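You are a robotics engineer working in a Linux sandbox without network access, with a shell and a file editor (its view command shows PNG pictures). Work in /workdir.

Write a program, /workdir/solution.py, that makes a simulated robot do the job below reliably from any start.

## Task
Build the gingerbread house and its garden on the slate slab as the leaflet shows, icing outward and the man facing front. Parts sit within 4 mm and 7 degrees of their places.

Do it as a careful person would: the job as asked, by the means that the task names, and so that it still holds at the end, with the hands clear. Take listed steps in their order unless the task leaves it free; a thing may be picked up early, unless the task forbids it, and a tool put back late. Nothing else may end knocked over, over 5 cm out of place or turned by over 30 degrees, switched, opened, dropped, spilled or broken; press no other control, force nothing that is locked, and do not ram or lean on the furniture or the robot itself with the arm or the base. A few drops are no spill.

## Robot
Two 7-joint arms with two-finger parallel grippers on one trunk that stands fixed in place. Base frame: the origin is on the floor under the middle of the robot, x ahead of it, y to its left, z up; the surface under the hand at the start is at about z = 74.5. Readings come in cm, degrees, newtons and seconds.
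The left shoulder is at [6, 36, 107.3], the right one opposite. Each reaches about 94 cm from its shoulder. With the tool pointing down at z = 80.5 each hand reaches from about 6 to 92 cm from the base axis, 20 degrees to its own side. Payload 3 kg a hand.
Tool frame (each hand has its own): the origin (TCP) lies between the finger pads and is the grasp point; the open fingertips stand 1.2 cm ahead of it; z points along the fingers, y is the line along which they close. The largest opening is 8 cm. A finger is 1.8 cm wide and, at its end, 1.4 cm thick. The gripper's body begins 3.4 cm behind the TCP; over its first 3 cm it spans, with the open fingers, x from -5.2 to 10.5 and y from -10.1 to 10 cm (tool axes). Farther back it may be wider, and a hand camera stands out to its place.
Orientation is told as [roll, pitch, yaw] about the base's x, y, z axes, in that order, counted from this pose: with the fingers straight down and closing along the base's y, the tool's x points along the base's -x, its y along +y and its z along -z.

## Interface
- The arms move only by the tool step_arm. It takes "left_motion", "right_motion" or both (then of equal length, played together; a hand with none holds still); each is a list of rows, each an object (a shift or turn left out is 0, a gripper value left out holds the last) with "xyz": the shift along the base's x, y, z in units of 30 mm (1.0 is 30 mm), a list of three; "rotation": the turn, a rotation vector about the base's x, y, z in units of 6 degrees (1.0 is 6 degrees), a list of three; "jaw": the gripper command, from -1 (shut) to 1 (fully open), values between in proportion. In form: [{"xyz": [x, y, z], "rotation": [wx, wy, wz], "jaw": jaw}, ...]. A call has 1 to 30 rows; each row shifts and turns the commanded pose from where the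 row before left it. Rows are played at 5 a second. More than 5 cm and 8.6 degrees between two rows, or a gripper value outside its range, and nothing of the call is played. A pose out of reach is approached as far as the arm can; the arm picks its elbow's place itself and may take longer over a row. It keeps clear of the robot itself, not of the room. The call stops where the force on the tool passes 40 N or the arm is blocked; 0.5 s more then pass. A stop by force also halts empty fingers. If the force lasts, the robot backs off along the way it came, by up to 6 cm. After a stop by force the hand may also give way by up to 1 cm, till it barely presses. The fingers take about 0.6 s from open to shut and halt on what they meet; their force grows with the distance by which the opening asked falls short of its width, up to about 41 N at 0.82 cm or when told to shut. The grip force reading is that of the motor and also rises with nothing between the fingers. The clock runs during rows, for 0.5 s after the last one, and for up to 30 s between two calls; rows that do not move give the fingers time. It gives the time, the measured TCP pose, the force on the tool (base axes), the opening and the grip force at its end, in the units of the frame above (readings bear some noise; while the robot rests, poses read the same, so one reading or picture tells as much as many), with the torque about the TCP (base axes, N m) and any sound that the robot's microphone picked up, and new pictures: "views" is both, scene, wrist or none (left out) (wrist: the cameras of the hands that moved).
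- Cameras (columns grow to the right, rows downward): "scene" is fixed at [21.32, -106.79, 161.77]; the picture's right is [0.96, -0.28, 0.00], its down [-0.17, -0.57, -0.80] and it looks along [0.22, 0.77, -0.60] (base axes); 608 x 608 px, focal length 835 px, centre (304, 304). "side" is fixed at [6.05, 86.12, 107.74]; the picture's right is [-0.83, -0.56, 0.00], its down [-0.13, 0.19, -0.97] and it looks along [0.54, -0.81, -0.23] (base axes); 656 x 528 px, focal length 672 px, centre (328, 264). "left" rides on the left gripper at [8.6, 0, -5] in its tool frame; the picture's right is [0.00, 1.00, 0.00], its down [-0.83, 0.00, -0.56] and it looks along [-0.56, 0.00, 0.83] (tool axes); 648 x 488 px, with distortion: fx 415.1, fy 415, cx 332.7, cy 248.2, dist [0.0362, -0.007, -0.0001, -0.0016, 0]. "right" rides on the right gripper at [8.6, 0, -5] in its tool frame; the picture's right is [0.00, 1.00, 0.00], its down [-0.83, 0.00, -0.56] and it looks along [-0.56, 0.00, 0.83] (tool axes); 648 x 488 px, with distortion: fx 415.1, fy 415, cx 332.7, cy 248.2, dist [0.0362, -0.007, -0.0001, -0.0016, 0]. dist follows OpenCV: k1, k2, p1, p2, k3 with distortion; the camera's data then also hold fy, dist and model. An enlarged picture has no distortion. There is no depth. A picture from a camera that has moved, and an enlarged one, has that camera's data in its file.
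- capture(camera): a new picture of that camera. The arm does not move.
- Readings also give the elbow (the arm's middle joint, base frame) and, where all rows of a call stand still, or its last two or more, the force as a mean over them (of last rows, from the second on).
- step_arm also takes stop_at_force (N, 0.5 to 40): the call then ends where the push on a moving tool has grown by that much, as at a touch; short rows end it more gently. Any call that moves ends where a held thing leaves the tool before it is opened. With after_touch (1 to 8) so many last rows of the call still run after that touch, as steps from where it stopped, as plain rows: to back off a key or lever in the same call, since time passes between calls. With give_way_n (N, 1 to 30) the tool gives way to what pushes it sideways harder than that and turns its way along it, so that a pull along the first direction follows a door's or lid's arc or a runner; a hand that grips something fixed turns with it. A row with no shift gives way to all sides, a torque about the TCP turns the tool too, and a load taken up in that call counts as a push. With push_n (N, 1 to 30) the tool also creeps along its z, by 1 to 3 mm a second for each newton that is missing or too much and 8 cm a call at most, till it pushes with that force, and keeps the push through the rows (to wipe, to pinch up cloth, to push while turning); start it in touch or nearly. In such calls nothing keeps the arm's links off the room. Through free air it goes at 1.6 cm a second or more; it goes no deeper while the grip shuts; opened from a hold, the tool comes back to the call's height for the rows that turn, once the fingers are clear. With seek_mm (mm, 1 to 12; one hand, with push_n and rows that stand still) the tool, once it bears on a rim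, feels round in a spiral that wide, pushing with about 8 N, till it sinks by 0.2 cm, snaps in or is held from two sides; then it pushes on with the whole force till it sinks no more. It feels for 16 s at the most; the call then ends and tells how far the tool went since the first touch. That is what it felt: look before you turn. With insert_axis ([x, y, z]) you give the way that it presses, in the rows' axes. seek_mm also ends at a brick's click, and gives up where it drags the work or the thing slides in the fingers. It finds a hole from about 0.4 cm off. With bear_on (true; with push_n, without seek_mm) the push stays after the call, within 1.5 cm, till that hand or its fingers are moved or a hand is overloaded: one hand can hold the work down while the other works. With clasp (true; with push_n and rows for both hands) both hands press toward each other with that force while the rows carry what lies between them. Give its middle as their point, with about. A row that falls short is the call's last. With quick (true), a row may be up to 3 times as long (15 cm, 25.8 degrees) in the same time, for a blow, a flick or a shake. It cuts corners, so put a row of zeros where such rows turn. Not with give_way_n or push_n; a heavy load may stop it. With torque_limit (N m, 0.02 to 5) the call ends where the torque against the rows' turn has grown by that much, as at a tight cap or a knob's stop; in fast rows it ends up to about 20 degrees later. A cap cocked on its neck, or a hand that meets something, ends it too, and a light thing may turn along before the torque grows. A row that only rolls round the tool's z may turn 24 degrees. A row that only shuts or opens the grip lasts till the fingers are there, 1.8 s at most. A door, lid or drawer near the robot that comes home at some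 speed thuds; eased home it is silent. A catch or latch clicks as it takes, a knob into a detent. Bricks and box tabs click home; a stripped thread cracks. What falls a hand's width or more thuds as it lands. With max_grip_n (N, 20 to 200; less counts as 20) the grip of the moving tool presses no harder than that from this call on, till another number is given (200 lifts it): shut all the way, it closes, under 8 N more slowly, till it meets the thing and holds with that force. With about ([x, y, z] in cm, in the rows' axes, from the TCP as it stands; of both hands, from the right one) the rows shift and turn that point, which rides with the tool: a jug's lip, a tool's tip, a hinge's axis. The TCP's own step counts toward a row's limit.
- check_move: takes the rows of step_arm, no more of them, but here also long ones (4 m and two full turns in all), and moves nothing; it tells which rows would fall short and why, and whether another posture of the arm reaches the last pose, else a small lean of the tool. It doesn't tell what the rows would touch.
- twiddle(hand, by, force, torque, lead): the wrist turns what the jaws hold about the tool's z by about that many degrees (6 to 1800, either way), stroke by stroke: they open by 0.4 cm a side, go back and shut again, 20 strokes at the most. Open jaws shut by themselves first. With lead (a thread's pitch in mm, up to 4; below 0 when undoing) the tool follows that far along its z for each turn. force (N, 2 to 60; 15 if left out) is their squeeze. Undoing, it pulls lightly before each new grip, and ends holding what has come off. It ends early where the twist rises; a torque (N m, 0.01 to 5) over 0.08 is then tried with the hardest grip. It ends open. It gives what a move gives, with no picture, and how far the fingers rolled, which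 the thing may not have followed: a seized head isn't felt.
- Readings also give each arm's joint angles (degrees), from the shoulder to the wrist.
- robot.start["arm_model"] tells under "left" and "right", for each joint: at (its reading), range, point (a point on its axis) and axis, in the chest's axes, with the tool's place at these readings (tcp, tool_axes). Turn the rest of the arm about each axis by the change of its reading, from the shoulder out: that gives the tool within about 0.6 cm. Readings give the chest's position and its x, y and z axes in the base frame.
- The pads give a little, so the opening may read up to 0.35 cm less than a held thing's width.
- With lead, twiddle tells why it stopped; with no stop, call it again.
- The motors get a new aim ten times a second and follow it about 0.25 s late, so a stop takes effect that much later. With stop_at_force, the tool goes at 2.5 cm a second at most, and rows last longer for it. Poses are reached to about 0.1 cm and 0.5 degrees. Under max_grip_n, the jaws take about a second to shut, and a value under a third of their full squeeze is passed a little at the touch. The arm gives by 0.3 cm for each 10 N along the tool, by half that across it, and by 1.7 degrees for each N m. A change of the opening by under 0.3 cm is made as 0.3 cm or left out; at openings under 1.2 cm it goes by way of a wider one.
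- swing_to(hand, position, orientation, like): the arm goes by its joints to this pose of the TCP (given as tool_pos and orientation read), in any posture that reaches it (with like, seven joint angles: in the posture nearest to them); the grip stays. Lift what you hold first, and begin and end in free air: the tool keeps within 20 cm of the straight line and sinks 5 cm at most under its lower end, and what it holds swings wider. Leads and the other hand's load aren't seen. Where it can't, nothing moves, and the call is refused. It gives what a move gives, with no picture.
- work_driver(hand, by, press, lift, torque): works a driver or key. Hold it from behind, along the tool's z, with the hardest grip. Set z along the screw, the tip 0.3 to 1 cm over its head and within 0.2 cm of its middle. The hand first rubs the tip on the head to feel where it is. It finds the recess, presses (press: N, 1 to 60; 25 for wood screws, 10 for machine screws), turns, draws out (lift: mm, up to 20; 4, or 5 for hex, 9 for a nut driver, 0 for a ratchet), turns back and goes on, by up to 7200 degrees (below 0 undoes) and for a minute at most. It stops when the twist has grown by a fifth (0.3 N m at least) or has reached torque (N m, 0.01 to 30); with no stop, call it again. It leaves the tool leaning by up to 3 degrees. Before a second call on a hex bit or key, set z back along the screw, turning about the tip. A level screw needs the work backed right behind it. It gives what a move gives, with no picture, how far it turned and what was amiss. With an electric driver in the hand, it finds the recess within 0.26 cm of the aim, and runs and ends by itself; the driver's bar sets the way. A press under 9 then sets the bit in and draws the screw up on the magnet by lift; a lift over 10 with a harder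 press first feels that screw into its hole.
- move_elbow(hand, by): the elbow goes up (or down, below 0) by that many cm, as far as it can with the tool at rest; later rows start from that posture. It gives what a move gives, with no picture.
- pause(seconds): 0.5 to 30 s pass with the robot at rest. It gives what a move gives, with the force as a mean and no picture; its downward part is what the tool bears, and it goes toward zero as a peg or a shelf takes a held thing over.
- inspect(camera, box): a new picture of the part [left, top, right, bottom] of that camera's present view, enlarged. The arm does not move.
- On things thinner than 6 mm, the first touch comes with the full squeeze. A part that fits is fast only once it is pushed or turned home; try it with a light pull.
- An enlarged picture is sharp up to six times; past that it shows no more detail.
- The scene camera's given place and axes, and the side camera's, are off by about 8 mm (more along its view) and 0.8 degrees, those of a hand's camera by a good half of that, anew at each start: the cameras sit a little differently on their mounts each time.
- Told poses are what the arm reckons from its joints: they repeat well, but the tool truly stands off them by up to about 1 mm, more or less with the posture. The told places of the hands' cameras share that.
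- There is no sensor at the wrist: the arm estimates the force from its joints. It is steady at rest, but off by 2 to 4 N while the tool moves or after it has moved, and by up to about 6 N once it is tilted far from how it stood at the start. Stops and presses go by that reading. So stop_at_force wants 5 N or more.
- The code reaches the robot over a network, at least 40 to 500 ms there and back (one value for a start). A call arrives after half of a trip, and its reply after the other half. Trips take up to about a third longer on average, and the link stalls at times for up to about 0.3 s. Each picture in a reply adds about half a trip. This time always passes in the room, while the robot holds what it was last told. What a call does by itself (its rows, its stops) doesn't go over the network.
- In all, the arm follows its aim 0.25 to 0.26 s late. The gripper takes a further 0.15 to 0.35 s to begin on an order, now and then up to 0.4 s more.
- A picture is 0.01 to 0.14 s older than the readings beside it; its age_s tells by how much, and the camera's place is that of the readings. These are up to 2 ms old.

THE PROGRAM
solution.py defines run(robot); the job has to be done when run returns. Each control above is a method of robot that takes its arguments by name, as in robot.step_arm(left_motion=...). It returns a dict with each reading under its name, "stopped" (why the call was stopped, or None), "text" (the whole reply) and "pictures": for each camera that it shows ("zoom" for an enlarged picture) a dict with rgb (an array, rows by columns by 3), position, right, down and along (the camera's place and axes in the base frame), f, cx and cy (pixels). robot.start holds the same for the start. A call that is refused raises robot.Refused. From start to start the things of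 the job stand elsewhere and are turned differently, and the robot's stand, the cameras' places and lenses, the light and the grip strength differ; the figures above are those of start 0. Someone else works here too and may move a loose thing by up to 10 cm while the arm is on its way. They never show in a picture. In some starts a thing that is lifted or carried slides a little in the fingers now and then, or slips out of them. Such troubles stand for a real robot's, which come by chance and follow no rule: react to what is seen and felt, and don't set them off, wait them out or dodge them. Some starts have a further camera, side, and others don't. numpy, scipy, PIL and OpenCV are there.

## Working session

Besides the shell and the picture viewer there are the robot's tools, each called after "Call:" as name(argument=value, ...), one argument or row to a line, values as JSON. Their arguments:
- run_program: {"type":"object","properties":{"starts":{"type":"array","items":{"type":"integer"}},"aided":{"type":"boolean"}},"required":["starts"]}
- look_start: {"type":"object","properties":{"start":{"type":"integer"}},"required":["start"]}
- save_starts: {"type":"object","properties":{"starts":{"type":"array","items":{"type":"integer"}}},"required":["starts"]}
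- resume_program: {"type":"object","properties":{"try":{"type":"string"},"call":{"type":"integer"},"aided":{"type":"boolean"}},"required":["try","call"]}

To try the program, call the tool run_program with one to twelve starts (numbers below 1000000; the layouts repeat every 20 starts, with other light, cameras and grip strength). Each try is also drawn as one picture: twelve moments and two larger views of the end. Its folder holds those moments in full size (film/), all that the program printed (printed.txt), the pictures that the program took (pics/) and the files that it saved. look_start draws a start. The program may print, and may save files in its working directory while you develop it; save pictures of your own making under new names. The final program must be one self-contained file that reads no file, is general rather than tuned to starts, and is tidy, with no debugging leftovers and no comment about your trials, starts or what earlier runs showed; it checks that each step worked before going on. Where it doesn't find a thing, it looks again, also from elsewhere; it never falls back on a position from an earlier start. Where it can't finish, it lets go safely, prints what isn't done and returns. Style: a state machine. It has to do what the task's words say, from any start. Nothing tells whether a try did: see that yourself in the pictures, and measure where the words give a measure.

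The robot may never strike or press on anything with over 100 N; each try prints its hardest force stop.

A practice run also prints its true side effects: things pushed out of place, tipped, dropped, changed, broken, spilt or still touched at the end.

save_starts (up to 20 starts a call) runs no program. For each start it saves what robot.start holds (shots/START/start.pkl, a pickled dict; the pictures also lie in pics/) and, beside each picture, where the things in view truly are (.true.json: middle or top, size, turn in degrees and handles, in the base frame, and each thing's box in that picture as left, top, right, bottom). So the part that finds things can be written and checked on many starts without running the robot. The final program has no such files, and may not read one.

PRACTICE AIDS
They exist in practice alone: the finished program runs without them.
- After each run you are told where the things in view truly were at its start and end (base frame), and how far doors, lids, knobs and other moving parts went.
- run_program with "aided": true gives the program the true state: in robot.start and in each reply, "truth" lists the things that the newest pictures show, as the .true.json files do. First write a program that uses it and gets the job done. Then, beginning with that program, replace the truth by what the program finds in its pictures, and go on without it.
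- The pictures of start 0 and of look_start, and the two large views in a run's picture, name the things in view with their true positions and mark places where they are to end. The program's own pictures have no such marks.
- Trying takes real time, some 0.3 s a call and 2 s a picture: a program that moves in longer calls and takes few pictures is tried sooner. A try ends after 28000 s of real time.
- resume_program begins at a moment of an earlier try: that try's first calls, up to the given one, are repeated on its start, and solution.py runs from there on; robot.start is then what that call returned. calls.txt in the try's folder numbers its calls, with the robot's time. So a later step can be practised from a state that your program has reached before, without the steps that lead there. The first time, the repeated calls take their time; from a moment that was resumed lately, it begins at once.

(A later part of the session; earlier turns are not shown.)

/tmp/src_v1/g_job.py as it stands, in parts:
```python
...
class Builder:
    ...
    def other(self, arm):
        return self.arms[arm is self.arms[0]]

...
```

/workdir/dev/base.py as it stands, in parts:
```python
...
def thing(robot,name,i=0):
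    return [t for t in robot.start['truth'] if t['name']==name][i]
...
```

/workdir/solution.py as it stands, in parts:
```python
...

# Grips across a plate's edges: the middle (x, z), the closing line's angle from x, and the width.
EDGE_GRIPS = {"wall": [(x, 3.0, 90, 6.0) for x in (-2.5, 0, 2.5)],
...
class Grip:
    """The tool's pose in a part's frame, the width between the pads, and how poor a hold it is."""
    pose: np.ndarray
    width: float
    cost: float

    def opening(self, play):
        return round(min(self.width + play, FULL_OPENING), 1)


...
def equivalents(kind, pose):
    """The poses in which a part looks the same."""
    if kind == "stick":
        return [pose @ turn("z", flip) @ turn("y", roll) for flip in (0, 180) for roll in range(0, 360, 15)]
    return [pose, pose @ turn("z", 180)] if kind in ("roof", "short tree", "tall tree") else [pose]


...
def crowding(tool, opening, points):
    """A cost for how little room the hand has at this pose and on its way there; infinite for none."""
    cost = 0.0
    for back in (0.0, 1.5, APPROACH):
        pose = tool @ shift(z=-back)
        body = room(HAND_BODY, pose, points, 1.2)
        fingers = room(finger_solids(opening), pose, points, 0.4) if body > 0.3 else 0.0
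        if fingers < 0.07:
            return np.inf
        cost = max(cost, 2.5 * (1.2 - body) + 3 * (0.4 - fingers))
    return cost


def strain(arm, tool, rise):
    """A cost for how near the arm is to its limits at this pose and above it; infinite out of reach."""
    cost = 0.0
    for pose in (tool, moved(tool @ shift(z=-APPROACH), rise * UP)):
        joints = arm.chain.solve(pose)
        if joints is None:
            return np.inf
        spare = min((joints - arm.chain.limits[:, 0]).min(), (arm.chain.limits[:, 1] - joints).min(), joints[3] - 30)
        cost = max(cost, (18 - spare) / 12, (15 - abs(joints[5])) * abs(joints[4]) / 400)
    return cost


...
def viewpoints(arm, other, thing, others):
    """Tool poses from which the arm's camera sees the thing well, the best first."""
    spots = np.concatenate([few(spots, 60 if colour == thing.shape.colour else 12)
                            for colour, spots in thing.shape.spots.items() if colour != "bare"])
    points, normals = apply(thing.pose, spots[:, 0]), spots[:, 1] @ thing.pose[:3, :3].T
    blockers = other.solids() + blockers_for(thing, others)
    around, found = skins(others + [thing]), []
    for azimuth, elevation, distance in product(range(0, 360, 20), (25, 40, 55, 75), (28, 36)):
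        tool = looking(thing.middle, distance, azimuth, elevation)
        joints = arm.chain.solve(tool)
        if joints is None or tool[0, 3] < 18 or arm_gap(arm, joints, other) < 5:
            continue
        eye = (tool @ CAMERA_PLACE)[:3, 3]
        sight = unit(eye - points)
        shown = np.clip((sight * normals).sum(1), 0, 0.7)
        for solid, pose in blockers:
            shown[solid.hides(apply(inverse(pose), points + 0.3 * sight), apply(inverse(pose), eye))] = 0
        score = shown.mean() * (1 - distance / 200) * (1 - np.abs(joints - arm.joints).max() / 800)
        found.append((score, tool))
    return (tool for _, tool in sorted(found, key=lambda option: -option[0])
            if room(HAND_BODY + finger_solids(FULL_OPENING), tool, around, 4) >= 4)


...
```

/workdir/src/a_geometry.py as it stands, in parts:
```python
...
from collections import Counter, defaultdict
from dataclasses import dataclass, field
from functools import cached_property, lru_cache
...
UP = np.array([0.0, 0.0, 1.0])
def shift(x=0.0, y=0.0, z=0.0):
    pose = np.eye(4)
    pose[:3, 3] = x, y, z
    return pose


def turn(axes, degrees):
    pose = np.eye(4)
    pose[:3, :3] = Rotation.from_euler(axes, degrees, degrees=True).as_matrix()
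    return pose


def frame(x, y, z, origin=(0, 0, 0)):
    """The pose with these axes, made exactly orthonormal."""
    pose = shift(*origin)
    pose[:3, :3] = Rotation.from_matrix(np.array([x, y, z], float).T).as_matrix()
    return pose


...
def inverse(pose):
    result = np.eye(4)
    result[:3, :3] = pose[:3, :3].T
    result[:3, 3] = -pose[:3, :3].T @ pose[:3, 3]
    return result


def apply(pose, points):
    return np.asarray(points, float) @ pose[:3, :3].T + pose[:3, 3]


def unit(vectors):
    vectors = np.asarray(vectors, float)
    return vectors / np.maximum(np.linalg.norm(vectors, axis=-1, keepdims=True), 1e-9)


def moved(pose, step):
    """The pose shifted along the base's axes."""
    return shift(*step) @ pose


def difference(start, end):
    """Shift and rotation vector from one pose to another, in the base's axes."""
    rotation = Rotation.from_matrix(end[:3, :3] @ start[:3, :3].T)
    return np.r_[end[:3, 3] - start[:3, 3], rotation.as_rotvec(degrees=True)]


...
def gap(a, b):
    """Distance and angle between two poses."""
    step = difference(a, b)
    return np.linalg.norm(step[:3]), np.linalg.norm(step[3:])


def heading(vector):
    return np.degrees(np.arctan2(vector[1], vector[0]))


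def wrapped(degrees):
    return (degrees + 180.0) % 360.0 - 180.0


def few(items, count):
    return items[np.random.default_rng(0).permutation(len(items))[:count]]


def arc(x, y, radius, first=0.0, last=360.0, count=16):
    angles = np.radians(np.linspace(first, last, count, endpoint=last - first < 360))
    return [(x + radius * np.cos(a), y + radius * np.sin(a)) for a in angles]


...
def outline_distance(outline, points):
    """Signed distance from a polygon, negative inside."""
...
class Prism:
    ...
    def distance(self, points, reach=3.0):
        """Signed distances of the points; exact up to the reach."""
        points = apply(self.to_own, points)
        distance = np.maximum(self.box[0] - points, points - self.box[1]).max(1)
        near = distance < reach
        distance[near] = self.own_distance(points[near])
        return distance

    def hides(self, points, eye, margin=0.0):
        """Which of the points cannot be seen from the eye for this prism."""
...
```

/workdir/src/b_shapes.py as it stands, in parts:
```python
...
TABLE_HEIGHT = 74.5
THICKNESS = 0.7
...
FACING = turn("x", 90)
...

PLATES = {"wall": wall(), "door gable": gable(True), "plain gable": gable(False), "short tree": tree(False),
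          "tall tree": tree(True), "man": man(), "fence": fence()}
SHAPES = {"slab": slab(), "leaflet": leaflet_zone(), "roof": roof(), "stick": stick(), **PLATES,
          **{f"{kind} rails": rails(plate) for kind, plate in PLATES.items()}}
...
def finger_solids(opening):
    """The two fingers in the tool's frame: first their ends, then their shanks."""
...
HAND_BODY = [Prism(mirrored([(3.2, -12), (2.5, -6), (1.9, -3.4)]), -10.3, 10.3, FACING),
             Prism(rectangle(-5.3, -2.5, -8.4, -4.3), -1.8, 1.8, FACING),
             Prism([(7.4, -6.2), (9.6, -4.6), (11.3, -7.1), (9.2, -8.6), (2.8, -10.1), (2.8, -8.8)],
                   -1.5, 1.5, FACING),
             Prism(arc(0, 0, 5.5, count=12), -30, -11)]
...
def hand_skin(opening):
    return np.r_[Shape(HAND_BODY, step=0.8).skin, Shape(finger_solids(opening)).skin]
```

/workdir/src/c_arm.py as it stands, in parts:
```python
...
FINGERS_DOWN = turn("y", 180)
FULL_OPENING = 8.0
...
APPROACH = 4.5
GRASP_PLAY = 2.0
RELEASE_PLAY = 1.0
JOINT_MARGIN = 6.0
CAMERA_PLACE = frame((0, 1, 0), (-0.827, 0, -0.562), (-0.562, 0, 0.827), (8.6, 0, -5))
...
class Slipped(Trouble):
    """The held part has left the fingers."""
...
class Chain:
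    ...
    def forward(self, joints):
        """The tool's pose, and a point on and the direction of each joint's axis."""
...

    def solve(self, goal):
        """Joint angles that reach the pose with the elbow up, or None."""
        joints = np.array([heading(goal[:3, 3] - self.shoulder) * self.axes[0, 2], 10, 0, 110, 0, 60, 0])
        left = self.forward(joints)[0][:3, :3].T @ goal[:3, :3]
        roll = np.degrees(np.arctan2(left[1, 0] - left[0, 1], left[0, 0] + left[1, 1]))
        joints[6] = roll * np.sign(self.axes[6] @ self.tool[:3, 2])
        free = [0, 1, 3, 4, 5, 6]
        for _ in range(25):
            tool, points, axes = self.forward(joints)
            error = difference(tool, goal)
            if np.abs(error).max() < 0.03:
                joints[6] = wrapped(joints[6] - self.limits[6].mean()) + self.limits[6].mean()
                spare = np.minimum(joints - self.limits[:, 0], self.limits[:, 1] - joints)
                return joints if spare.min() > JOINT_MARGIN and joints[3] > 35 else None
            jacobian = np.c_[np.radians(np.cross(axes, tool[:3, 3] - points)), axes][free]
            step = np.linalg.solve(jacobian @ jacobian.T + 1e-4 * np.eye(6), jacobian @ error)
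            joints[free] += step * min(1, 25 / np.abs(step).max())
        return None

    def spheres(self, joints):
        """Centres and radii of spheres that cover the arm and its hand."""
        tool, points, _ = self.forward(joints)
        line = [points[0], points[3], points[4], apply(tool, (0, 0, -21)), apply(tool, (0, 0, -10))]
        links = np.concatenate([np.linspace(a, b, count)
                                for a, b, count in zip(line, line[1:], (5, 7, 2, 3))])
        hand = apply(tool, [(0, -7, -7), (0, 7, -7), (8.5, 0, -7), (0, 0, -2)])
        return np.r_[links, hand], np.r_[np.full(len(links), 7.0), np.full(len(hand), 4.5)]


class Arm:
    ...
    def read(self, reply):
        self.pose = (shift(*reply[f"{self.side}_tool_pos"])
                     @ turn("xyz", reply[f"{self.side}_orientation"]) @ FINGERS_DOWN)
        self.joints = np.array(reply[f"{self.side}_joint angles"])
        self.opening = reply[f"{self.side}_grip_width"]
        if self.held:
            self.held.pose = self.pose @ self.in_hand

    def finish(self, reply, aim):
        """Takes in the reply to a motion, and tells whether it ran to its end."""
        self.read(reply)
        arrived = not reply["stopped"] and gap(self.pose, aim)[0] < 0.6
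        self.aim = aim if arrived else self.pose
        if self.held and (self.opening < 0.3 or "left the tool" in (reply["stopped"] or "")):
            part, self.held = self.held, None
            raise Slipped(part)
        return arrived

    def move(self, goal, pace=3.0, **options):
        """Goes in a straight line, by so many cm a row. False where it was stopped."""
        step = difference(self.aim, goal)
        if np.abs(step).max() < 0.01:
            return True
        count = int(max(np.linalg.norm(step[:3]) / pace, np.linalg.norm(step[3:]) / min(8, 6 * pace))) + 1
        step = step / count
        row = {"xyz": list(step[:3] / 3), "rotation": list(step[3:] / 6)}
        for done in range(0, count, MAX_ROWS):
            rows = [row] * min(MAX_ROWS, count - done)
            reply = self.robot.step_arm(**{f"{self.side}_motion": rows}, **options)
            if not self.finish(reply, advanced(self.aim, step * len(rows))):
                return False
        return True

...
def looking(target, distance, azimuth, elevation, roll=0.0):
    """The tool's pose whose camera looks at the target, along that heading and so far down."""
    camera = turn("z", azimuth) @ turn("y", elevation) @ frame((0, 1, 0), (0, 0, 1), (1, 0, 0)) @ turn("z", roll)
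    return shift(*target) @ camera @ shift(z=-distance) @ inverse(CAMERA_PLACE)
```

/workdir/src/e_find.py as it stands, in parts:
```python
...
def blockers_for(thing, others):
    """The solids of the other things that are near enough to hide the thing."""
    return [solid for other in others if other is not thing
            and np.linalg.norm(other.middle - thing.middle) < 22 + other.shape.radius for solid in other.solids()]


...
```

```bash
cd /workdir && cat > src/f_plan.py <<'E'


# ---------------------------------------------------------------- planning

PICK_TILT, PLACE_TILT = 60.0, 50.0
STAND_OFF = 13.0
BOARD_CLEARANCE = TABLE_HEIGHT + 1.8

# Grips across a plate's edges: the middle (x, z), the closing line's angle from x, and the width.
EDGE_GRIPS = {"wall": [(x, 3.0, 90, 6.0) for x in (-5.55, -2.5, 0, 2.5, 5.55)],
              "door gable": [(side * 3.8, 2.4, 0, 4.8) for side in (-1, 1)] + [(0, 7.8, 90, 6.8)]
              + [(side * 5.85, 3.52, 90, 7.05) for side in (-1, 1)],
              "plain gable": [(side * 5.85, 3.52, 90, 7.05) for side in (-1, 1)],
              "short tree": [(0, 3.0, 90, 6.0), (0, 0.5, 0, 5.6), (0, 2.7, 0, 4.6), (0, 4.6, 0, 3.6)],
              "tall tree": [(0, 0.5, 0, 5.6), (0, 2.7, 0, 4.6), (0, 4.6, 0, 3.6)],
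              "man": [(0, 3.95, 0, 4.88), (0, 5.5, 0, 2.2), (0, 0.25, 0, 3.8)],
              "fence": [(0, 1.3, 0, 6.4), (0, 2.0, 0, 6.4)] + [(x, 1.7, 90, 3.4) for x in (-0.8, 0.8)]}


def skins(things):
    return np.concatenate([apply(thing.pose, thing.shape.skin) for thing in things] + [np.zeros((0, 3))])


def room(solids, poses, points, reach):
    """The least distance, up to the reach, between the points and the solids at a pose or at each of several."""
    corners = np.concatenate([solid.corners for solid in solids])
    local = (points - poses[..., None, :3, 3]) @ poses[..., :3, :3]
    near = ((local > corners.min(0) - reach) & (local < corners.max(0) + reach)).all(-1)
    distances = np.full(near.shape, float(reach))
    distances[near] = np.min([solid.distance(local[near], reach) for solid in solids], axis=0)
    return distances.min(-1, initial=reach)


def lowest(solids, pose):
    return min(apply(pose, solid.corners)[:, 2].min() for solid in solids)


def opening_for(width, play):
    return round(min(width + play, FULL_OPENING), 1)


@dataclass(eq=False)
class Grip:
    """The tool's pose in a part's frame, the width between the pads, and how poor a hold it is."""
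    kind: str
    pose: np.ndarray
    width: float
    cost: float = 0.0

    @cached_property
    def fits(self):
        """Whether the fingers get there, and meet the part first where they are meant to."""
        skin = SHAPES[self.kind].skin
        way_in = np.array([self.pose @ shift(z=-back) for back in (0, 1.5, 3)])
        return (room(finger_solids(round(self.width + 0.4, 1)), self.pose, skin, 0.2) > 0
                and room(finger_solids(opening_for(self.width, GRASP_PLAY)), way_in, skin, 0.3).min() > 0.2)


def grip_centres(kind):
    """Poses whose y is a line to close along, with the width there and the ways to hold the tool off them."""
    body = SHAPES[kind].solids[0]
    if kind == "stick":
        for y in (0, -3, 3):
            yield shift(y=y) @ turn("z", 90), 1.0, [(0.8, 0, abs(y) / 2)]
        return
    pad = np.mgrid[-0.8:0.81:0.2, -0.8:0.81:0.2].reshape(2, -1).T
    for point in np.mgrid[-5.6:5.7:0.8, -6.6:11:0.6].reshape(2, -1).T:
        depth = -outline_distance(body.outline, np.r_[[point], pad + point])
        if (depth > 0).mean() > 0.35 and depth[0] < 2.1:
            cost = 2 * (depth <= 0).mean() + abs(point[0]) / 4 + 0.5 * max(0, 1.8 - depth[0])
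            centre = body.pose @ shift(*point, (body.low + body.high) / 2) @ inverse(FACING)
            yield centre, THICKNESS, [(0.25, 0, cost + 2 * (kind == "roof"))]
    edges = [(shift(x, 0, z) @ turn("y", angle) @ turn("z", 90), width, abs(x) / 4)
             for x, z, angle, width in EDGE_GRIPS.get(kind, [])]
    if kind == "roof":
        edges = [(shift(0, y, THICKNESS / 2) @ turn("z", 90), 7.2, abs(y) / 4) for y in (0, -3.5, 3.5)]
        for angle in (0, 90):
            yield shift(z=THICKNESS + 0.8) @ turn("z", angle), 1.7, [(0.6, 0, 0), (0.85, 0, 0.3), (1.1, 0, 0.9)]
    for centre, width, cost in edges:
        yield centre, width, [(back, roll, 1.8 + cost + extra + abs(roll) / 8) for roll in (0, -7, 7)
                              for back, extra in ((0, 0), (0.35, 0.15), (0.65, 0.6), (0.95, 1.2), (1.05, 2.0))]


@lru_cache(maxsize=None)
def grips(kind):
    """All grips that keep the hand's body off the part itself."""
    shape, found = SHAPES[kind], []
    points = np.r_[shape.solids[0].corners, few(shape.skin, 100)]
    rounds = np.array([turn("y", angle) @ turn("z", flip) @ FINGERS_DOWN
                       for angle in range(0, 360, 15) for flip in (0, 180)])
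    for centre, width, ways in grip_centres(kind):
        for back, roll, cost in ways:
            poses = centre @ rounds @ turn("x", roll) @ shift(z=-back)
            found += [Grip(kind, pose, width, cost + 2.5 * (0.4 - spare))
                      for pose, spare in zip(poses, room(HAND_BODY, poses, points, 0.4)) if spare > 0.25]
    return found


def equivalents(kind, pose):
    """The poses in which a part looks the same."""
    if kind == "stick":
        return [pose @ turn("z", flip) @ turn("y", roll) for flip in (0, 180) for roll in range(0, 360, 15)]
    return [pose, pose @ turn("z", 180)] if kind in ("roof", "short tree", "tall tree") else [pose]


def slant(tools, limit):
    """A cost for how far the tool is from pointing down; infinite beyond the limit."""
    tilts = np.degrees(np.arccos(np.clip(-tools[..., 2, 2], -1, 1)))
    return np.where(tilts < limit, tilts ** 2 / 2500, np.inf)


def crowding(tool, opening, points, floor, slack=0.0):
    """A cost for how little room the hand has at this pose and on its way there; infinite for none."""
    way_in = np.array([tool @ shift(z=-back) for back in (0.0, 1.5, APPROACH)])
    body = min(lowest(HAND_BODY, tool) - BOARD_CLEARANCE + 0.8, room(HAND_BODY, way_in, points, 1.2).min())
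    if body + slack < 0.3:
        return np.inf
    fingers = min(lowest(finger_solids(opening), tool) - floor, room(finger_solids(opening), way_in, points, 0.4).min())
    return 2.5 * (1.2 - body) + 3 * (0.4 - fingers) if fingers + slack > 0.07 else np.inf


def strain(arm, tool, rise):
    """A cost for how near the arm is to its limits at this pose and above it; infinite out of reach."""
    cost = 0.0
    for pose in (tool, moved(tool @ shift(z=-APPROACH), rise * UP)):
        joints = arm.chain.solve(pose)
        if joints is None:
            return np.inf
        spare = min(arm.chain.spare(joints), joints[3] - 30)
        cost = max(cost, (18 - spare) / 12, (15 - abs(joints[5])) * abs(joints[4]) / 400)
    return cost


def arm_gap(arm, joints, other, other_joints):
    (a, a_radii), (b, b_radii) = arm.chain.spheres(joints), other.chain.spheres(other_joints)
    return (np.linalg.norm(a[:, None] - b, axis=2) - a_radii[:, None] - b_radii).min()


@dataclass
class Plan:
    """A hand and its grip; where the part goes to, and how far above that it is let go."""
    cost: float = np.inf
    arm: Arm = None
    grip: Grip = None
    goal: np.ndarray = None
    drop: float = 0.0

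    def __bool__(self):
        return bool(self.cost < np.inf)

    def plus(self, cost):
        return replace(self, cost=self.cost + cost)


def cheapest(plans):
    return min(plans, key=lambda plan: plan.cost, default=Plan())


def best_first(costs, complete, patience=10 ** 6):
    """The cheapest plan. Each cost is a lower bound for the plan that is completed from its index."""
    best = Plan()
    for index in np.argsort(costs)[:patience]:
        if costs[index] >= best.cost:
            break
        best = cheapest([best, complete(index)])
    return best


class Planner:
    """Chooses hands and grips for one part among the other things, and avoids grips that have failed."""

    def __init__(self, arms, part, target, rise, others, failures):
        self.arms, self.part, self.rise, self.others = arms, part, rise, others
        self.goals = equivalents(part.kind, target)
        self.around = skins(others)
        self.at_part, self.at_target = (self.around[np.linalg.norm(self.around - pose[:3, 3], axis=1) < 30]
                                        for pose in (part.pose, target))
        self.grips = grips(part.kind)
        self.poses = np.array([grip.pose for grip in self.grips])
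        self.costs = np.array([grip.cost for grip in self.grips])
        for failure in failures:
            self.costs += 1.5 * (np.abs(self.poses - failure.pose) < (0.3, 0.3, 0.3, 0.9)).all((1, 2))
        self.pick_slants = slant(part.pose @ self.poses, PICK_TILT)
        self.place_slants = np.min([slant(goal @ self.poses, PLACE_TILT) for goal in self.goals], axis=0)
        self.setting = lru_cache(maxsize=None)(self.setting)

    def taking(self, grip):
        """A plan for each hand that can take the part where it lies."""
        tool = self.part.pose @ grip.pose
        floor = min(lowest(self.part.shape.solids, self.part.pose), BOARD_CLEARANCE)
        cost = crowding(tool, opening_for(grip.width, GRASP_PLAY), self.at_part, floor)
        if cost == np.inf or not grip.fits:
            return []
        cost += slant(tool, PICK_TILT)
        return list(filter(None, (Plan(cost + strain(arm, tool, 3) + np.linalg.norm(tool[:3, 3] - arm.chain.shoulder) / 60,
                                       arm, grip) for arm in self.arms)))

    def setting(self, arm, grip, slack=0.0):
        """The best way for this hand and grip to set the part in its place."""
        slants = slant(np.array(self.goals) @ grip.pose, PLACE_TILT + 40 * slack)

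        def complete(index):
            tool, opening = self.goals[index] @ grip.pose, opening_for(grip.width, RELEASE_PLAY)
            cost = slants[index] + strain(arm, tool, self.rise)
            return cheapest(Plan(cost + 2.5 * drop + crowding(moved(tool, drop * UP), opening, self.at_target, 0, slack),
                                 arm, grip, self.goals[index], drop) for drop in (0.05, 0.35) if cost < np.inf)

        return best_first(slants, complete, patience=4)

    def transfer(self):
        """The best plan by which one hand takes the part and sets it in."""
        def complete(index):
            return cheapest(self.setting(plan.arm, plan.grip).plus(plan.cost + self.costs[index])
                            for plan in self.taking(self.grips[index]))

        return best_first(self.costs + self.pick_slants + self.place_slants, complete)

    def fetch(self, to_hand_over):
        """The best plan to take the part, such that the other hand can take it over if that is asked."""
        plans = [plan.plus(self.costs[index]) for index in np.flatnonzero(self.pick_slants < np.inf)
                 for plan in self.taking(self.grips[index])]
        plans = sorted(plans, key=lambda plan: plan.cost)[:40]
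        return next((plan for plan in plans if not to_hand_over or self.handover(plan.arm, plan.grip)), Plan())

    def handover(self, giver, held, meeting=None):
        """The best plan for the other hand to take the part over; its goal is where the hands meet."""
        taker = next(arm for arm in self.arms if arm is not giver)
        costs = self.costs + self.place_slants
        chosen = np.flatnonzero((costs < np.inf) & (self.poses[:, :3, 2] @ held.pose[:3, 2] < 0.4))
        skin = few(hand_skin(opening_for(held.width, RELEASE_PLAY)), 600)
        skin = np.concatenate([apply(held.pose @ shift(z=-back), skin) for back in (0, 5)])

        def complete(index):
            grip = self.grips[chosen[index]]
            way_in = np.array([grip.pose @ shift(z=-back) for back in (0, 4, 8)])
            spare = room(HAND_BODY + finger_solids(opening_for(grip.width, GRASP_PLAY)), way_in, skin, 2.0).min()
            cost = self.setting(taker, grip).cost if spare > 0.6 and grip.fits else np.inf
            return Plan(self.costs[chosen[index]] + cost + 2 - spare, taker, grip)

        options = sorted(filter(None, map(complete, np.argsort(costs[chosen])[:400])), key=lambda plan: plan.cost)
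        for plan in options[:12]:
            for pose in self.meetings(giver, held, plan.grip) if meeting is None else [meeting]:
                if self.can_meet(pose, (giver, held), (taker, plan.grip)):
                    return replace(plan, goal=pose)
        return Plan()

    def meetings(self, giver, held, grip):
        """Poses of the part in which both hands come slantwise from above, each from its own side."""
        a, b = held.pose[:3, 2], grip.pose[:3, 2]
        up, across = -unit(a + b), unit(b - a) * giver.chain.outward
        level = inverse(frame(np.cross(across, up), across, up, self.part.shape.middle))
        middle = self.goals[0][:3, 3]
        for height, ahead, aside, yaw in product((11, 17, 24), (0, 8), (0, -14, 14), (0, -35, 35, -70, 70)):
            yield shift(middle[0] + ahead, aside, TABLE_HEIGHT + height) @ turn("z", yaw) @ level

    def can_meet(self, pose, *hands):
        """Whether both hands reach the part there, with room around them and between the arms."""
        postures = []
        for arm, grip in hands:
            tools = np.array([pose @ grip.pose @ shift(z=-back) for back in (0, STAND_OFF)])
            postures.append([arm.chain.solve(tool) for tool in tools])
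            if (any(joints is None for joints in postures[-1]) or lowest(HAND_BODY, tools[0]) < BOARD_CLEARANCE + 1.5
                    or room(HAND_BODY + finger_solids(FULL_OPENING), tools, self.around, 2).min() < 2):
                return False
        return (room(self.part.shape.solids, pose, self.around, 2) >= 2
                and all(arm_gap(hands[0][0], postures[0][i], hands[1][0], postures[1][1 - i]) > 3.5 for i in (0, 1)))


def way_out(part, others):
    """The direction in which the part comes free most easily."""
    ways = [UP] + [unit((x, y, 1)) for x, y in arc(0, 0, 1, count=6)]
    around = skins(others)
    spare = [room(part.shape.solids, np.array([moved(part.pose, way * far) for far in (1, 2, 3, 4)]), around, 0.3).sum()
             for way in ways]
    return ways[0 if spare[0] > max(spare) - 1.0 else np.argmax(spare)]


def stations(arm, other, centre, others, directions):
    """Those of the camera's distances, azimuths and elevations that are within reach and clear."""
    around = skins(others)
    for direction in directions:
        tool = looking(centre, *direction)
        joints = arm.chain.solve(tool)
        if (joints is not None and tool[0, 3] > 18 and arm_gap(arm, joints, other, other.joints) > 5
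                and room(HAND_BODY + finger_solids(FULL_OPENING), tool, around, 4) >= 4):
            yield tool, joints


def viewpoints(arm, other, thing, others):
    """Tool poses from which the arm's camera sees the thing well, the best first."""
    spots = np.concatenate([few(spots, 60 if colour == thing.shape.colour else 12)
                            for colour, spots in thing.shape.spots.items() if colour != "bare"])
    points, normals = apply(thing.pose, spots[:, 0]), spots[:, 1] @ thing.pose[:3, :3].T
    blockers, found = other.solids() + blockers_for(thing, others), []
    for tool, joints in stations(arm, other, thing.middle, others + [thing],
                                 product((28, 36), range(0, 360, 20), (25, 40, 55, 75))):
        eye = (tool @ CAMERA_PLACE)[:3, 3]
        sight = unit(eye - points)
        shown = np.clip((sight * normals).sum(1), 0, 0.7)
        for solid, pose in blockers:
            shown[solid.hides(apply(inverse(pose), points + 0.3 * sight), apply(inverse(pose), eye))] = 0
        effort = np.linalg.norm(eye - thing.middle) / 200 + np.abs(joints - arm.joints).max() / 800
        found.append((shown.mean() * (1 - effort), tool))
    return [tool for _, tool in sorted(found, key=lambda option: -option[0])]


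def routes(arm, other, goal, others, floor):
    """Clear ways to the goal, the lowest first: up to one pose, by the joints to another, and down."""
    around = skins(others)
    load = [(HAND_BODY + finger_solids(round(arm.opening, 1)), np.eye(4))]
    load += [(arm.held.shape.solids, arm.in_hand)] if arm.held else []
    least_gap = min(1.5, arm_gap(arm, arm.joints, other, other.joints) - 0.5)

    def clear(tool, joints):
        return (all(lowest(solids, tool @ pose) > floor + 2 and room(solids, tool @ pose, around, 2.5) >= 2.5
                    for solids, pose in load) and arm_gap(arm, joints, other, other.joints) > least_gap)

    def ladder(foot, seed):
        for height in (0, 3, 6, 10, 14, 19, 25):
            tool = moved(foot, height * UP)
            joints = arm.chain.solve(tool, seed)
            if joints is not None and clear(tool, joints):
                yield height, tool, joints

    final = arm.chain.solve(goal)
    if final is None or arm_gap(arm, final, other, other.joints) < 3:
        return
    for (_, start, first), (_, end, last) in sorted(product(ladder(arm.aim, arm.joints), ladder(goal, None)),
                                                    key=lambda pair: pair[0][0] + pair[1][0]):
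        count = int(gap(start, end)[0] / 2 + np.abs(last - first).max() / 10) + 1
        if all(clear(arm.chain.forward(joints)[0], joints) for joints in np.linspace(first, last, count + 2)[1:-1]):
            yield start, end, last
E
python3 - <<'E'
import re
p='/workdir/src/c_arm.py'; s=open(p).read()
old=s[s.index('    def solve(self, goal):'):s.index('    def spheres(self, joints):')]
new='''    def spare(self, joints):
        """How far the joints are from their limits."""
        return np.minimum(joints - self.limits[:, 0], self.limits[:, 1] - joints).min()

    def guess(self, goal):
        joints = np.array([heading(goal[:3, 3] - self.shoulder) * self.axes[0, 2], 10, 0, 110, 0, 60, 0])
        left = self.forward(joints)[0][:3, :3].T @ goal[:3, :3]
        roll = np.degrees(np.arctan2(left[1, 0] - left[0, 1], left[0, 0] + left[1, 1]))
        joints[6] = roll * np.sign(self.axes[6] @ self.tool[:3, 2])
        return joints

    def solve(self, goal, seed=None):
        """Joint angles that reach the pose, near the seed or else at ease with the elbow up; or None."""
        joints = self.guess(goal) if seed is None else np.array(seed, float)
        free = [0, 1, 3, 4, 5, 6]
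        for _ in range(25):
            tool, points, axes = self.forward(joints)
            error = difference(tool, goal)
            if np.abs(error).max() < 0.03:
                if seed is not None:
                    return joints
                joints[6] = wrapped(joints[6] - self.limits[6].mean()) + self.limits[6].mean()
                return joints if self.spare(joints) > JOINT_MARGIN and joints[3] > 35 else None
            jacobian = np.c_[np.radians(np.cross(axes, tool[:3, 3] - points)), axes][free]
            step = np.linalg.solve(jacobian @ jacobian.T + 1e-4 * np.eye(6), jacobian @ error)
            joints[free] += step * min(1, 25 / np.abs(step).max())
        return None

'''
s=s.replace(old,new)
s=s.replace('GRASP_PLAY = 2.0','GRASP_PLAY = 1.6')
old=s[s.index('        if self.held:\n            self.held.pose = self.pose @ self.in_hand'):s.index('    def move(self, goal')]
new='''        if self.held:
            self.held.pose = self.pose @ self.in_hand
            if self.opening < 0.4:
                part, self.held = self.held, None
                self.aim = self.pose
                raise Slipped(part)

    def finish(self, reply, aim):
        """Takes in the reply to a motion, and tells whether it ran to its end."""
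        self.read(reply)
        arrived = not reply["stopped"] and gap(self.pose, aim)[0] < 0.6
        self.aim = aim if arrived else self.pose
        return arrived

'''
s=s.replace(old,new)
open(p,'w').write(s)
p='/workdir/src/a_geometry.py'; s=open(p).read()
s=s.replace('from dataclasses import dataclass, field','from contextlib import suppress\nfrom dataclasses import dataclass, replace')
open(p,'w').write(s)
E
```

```text
(no output)
```

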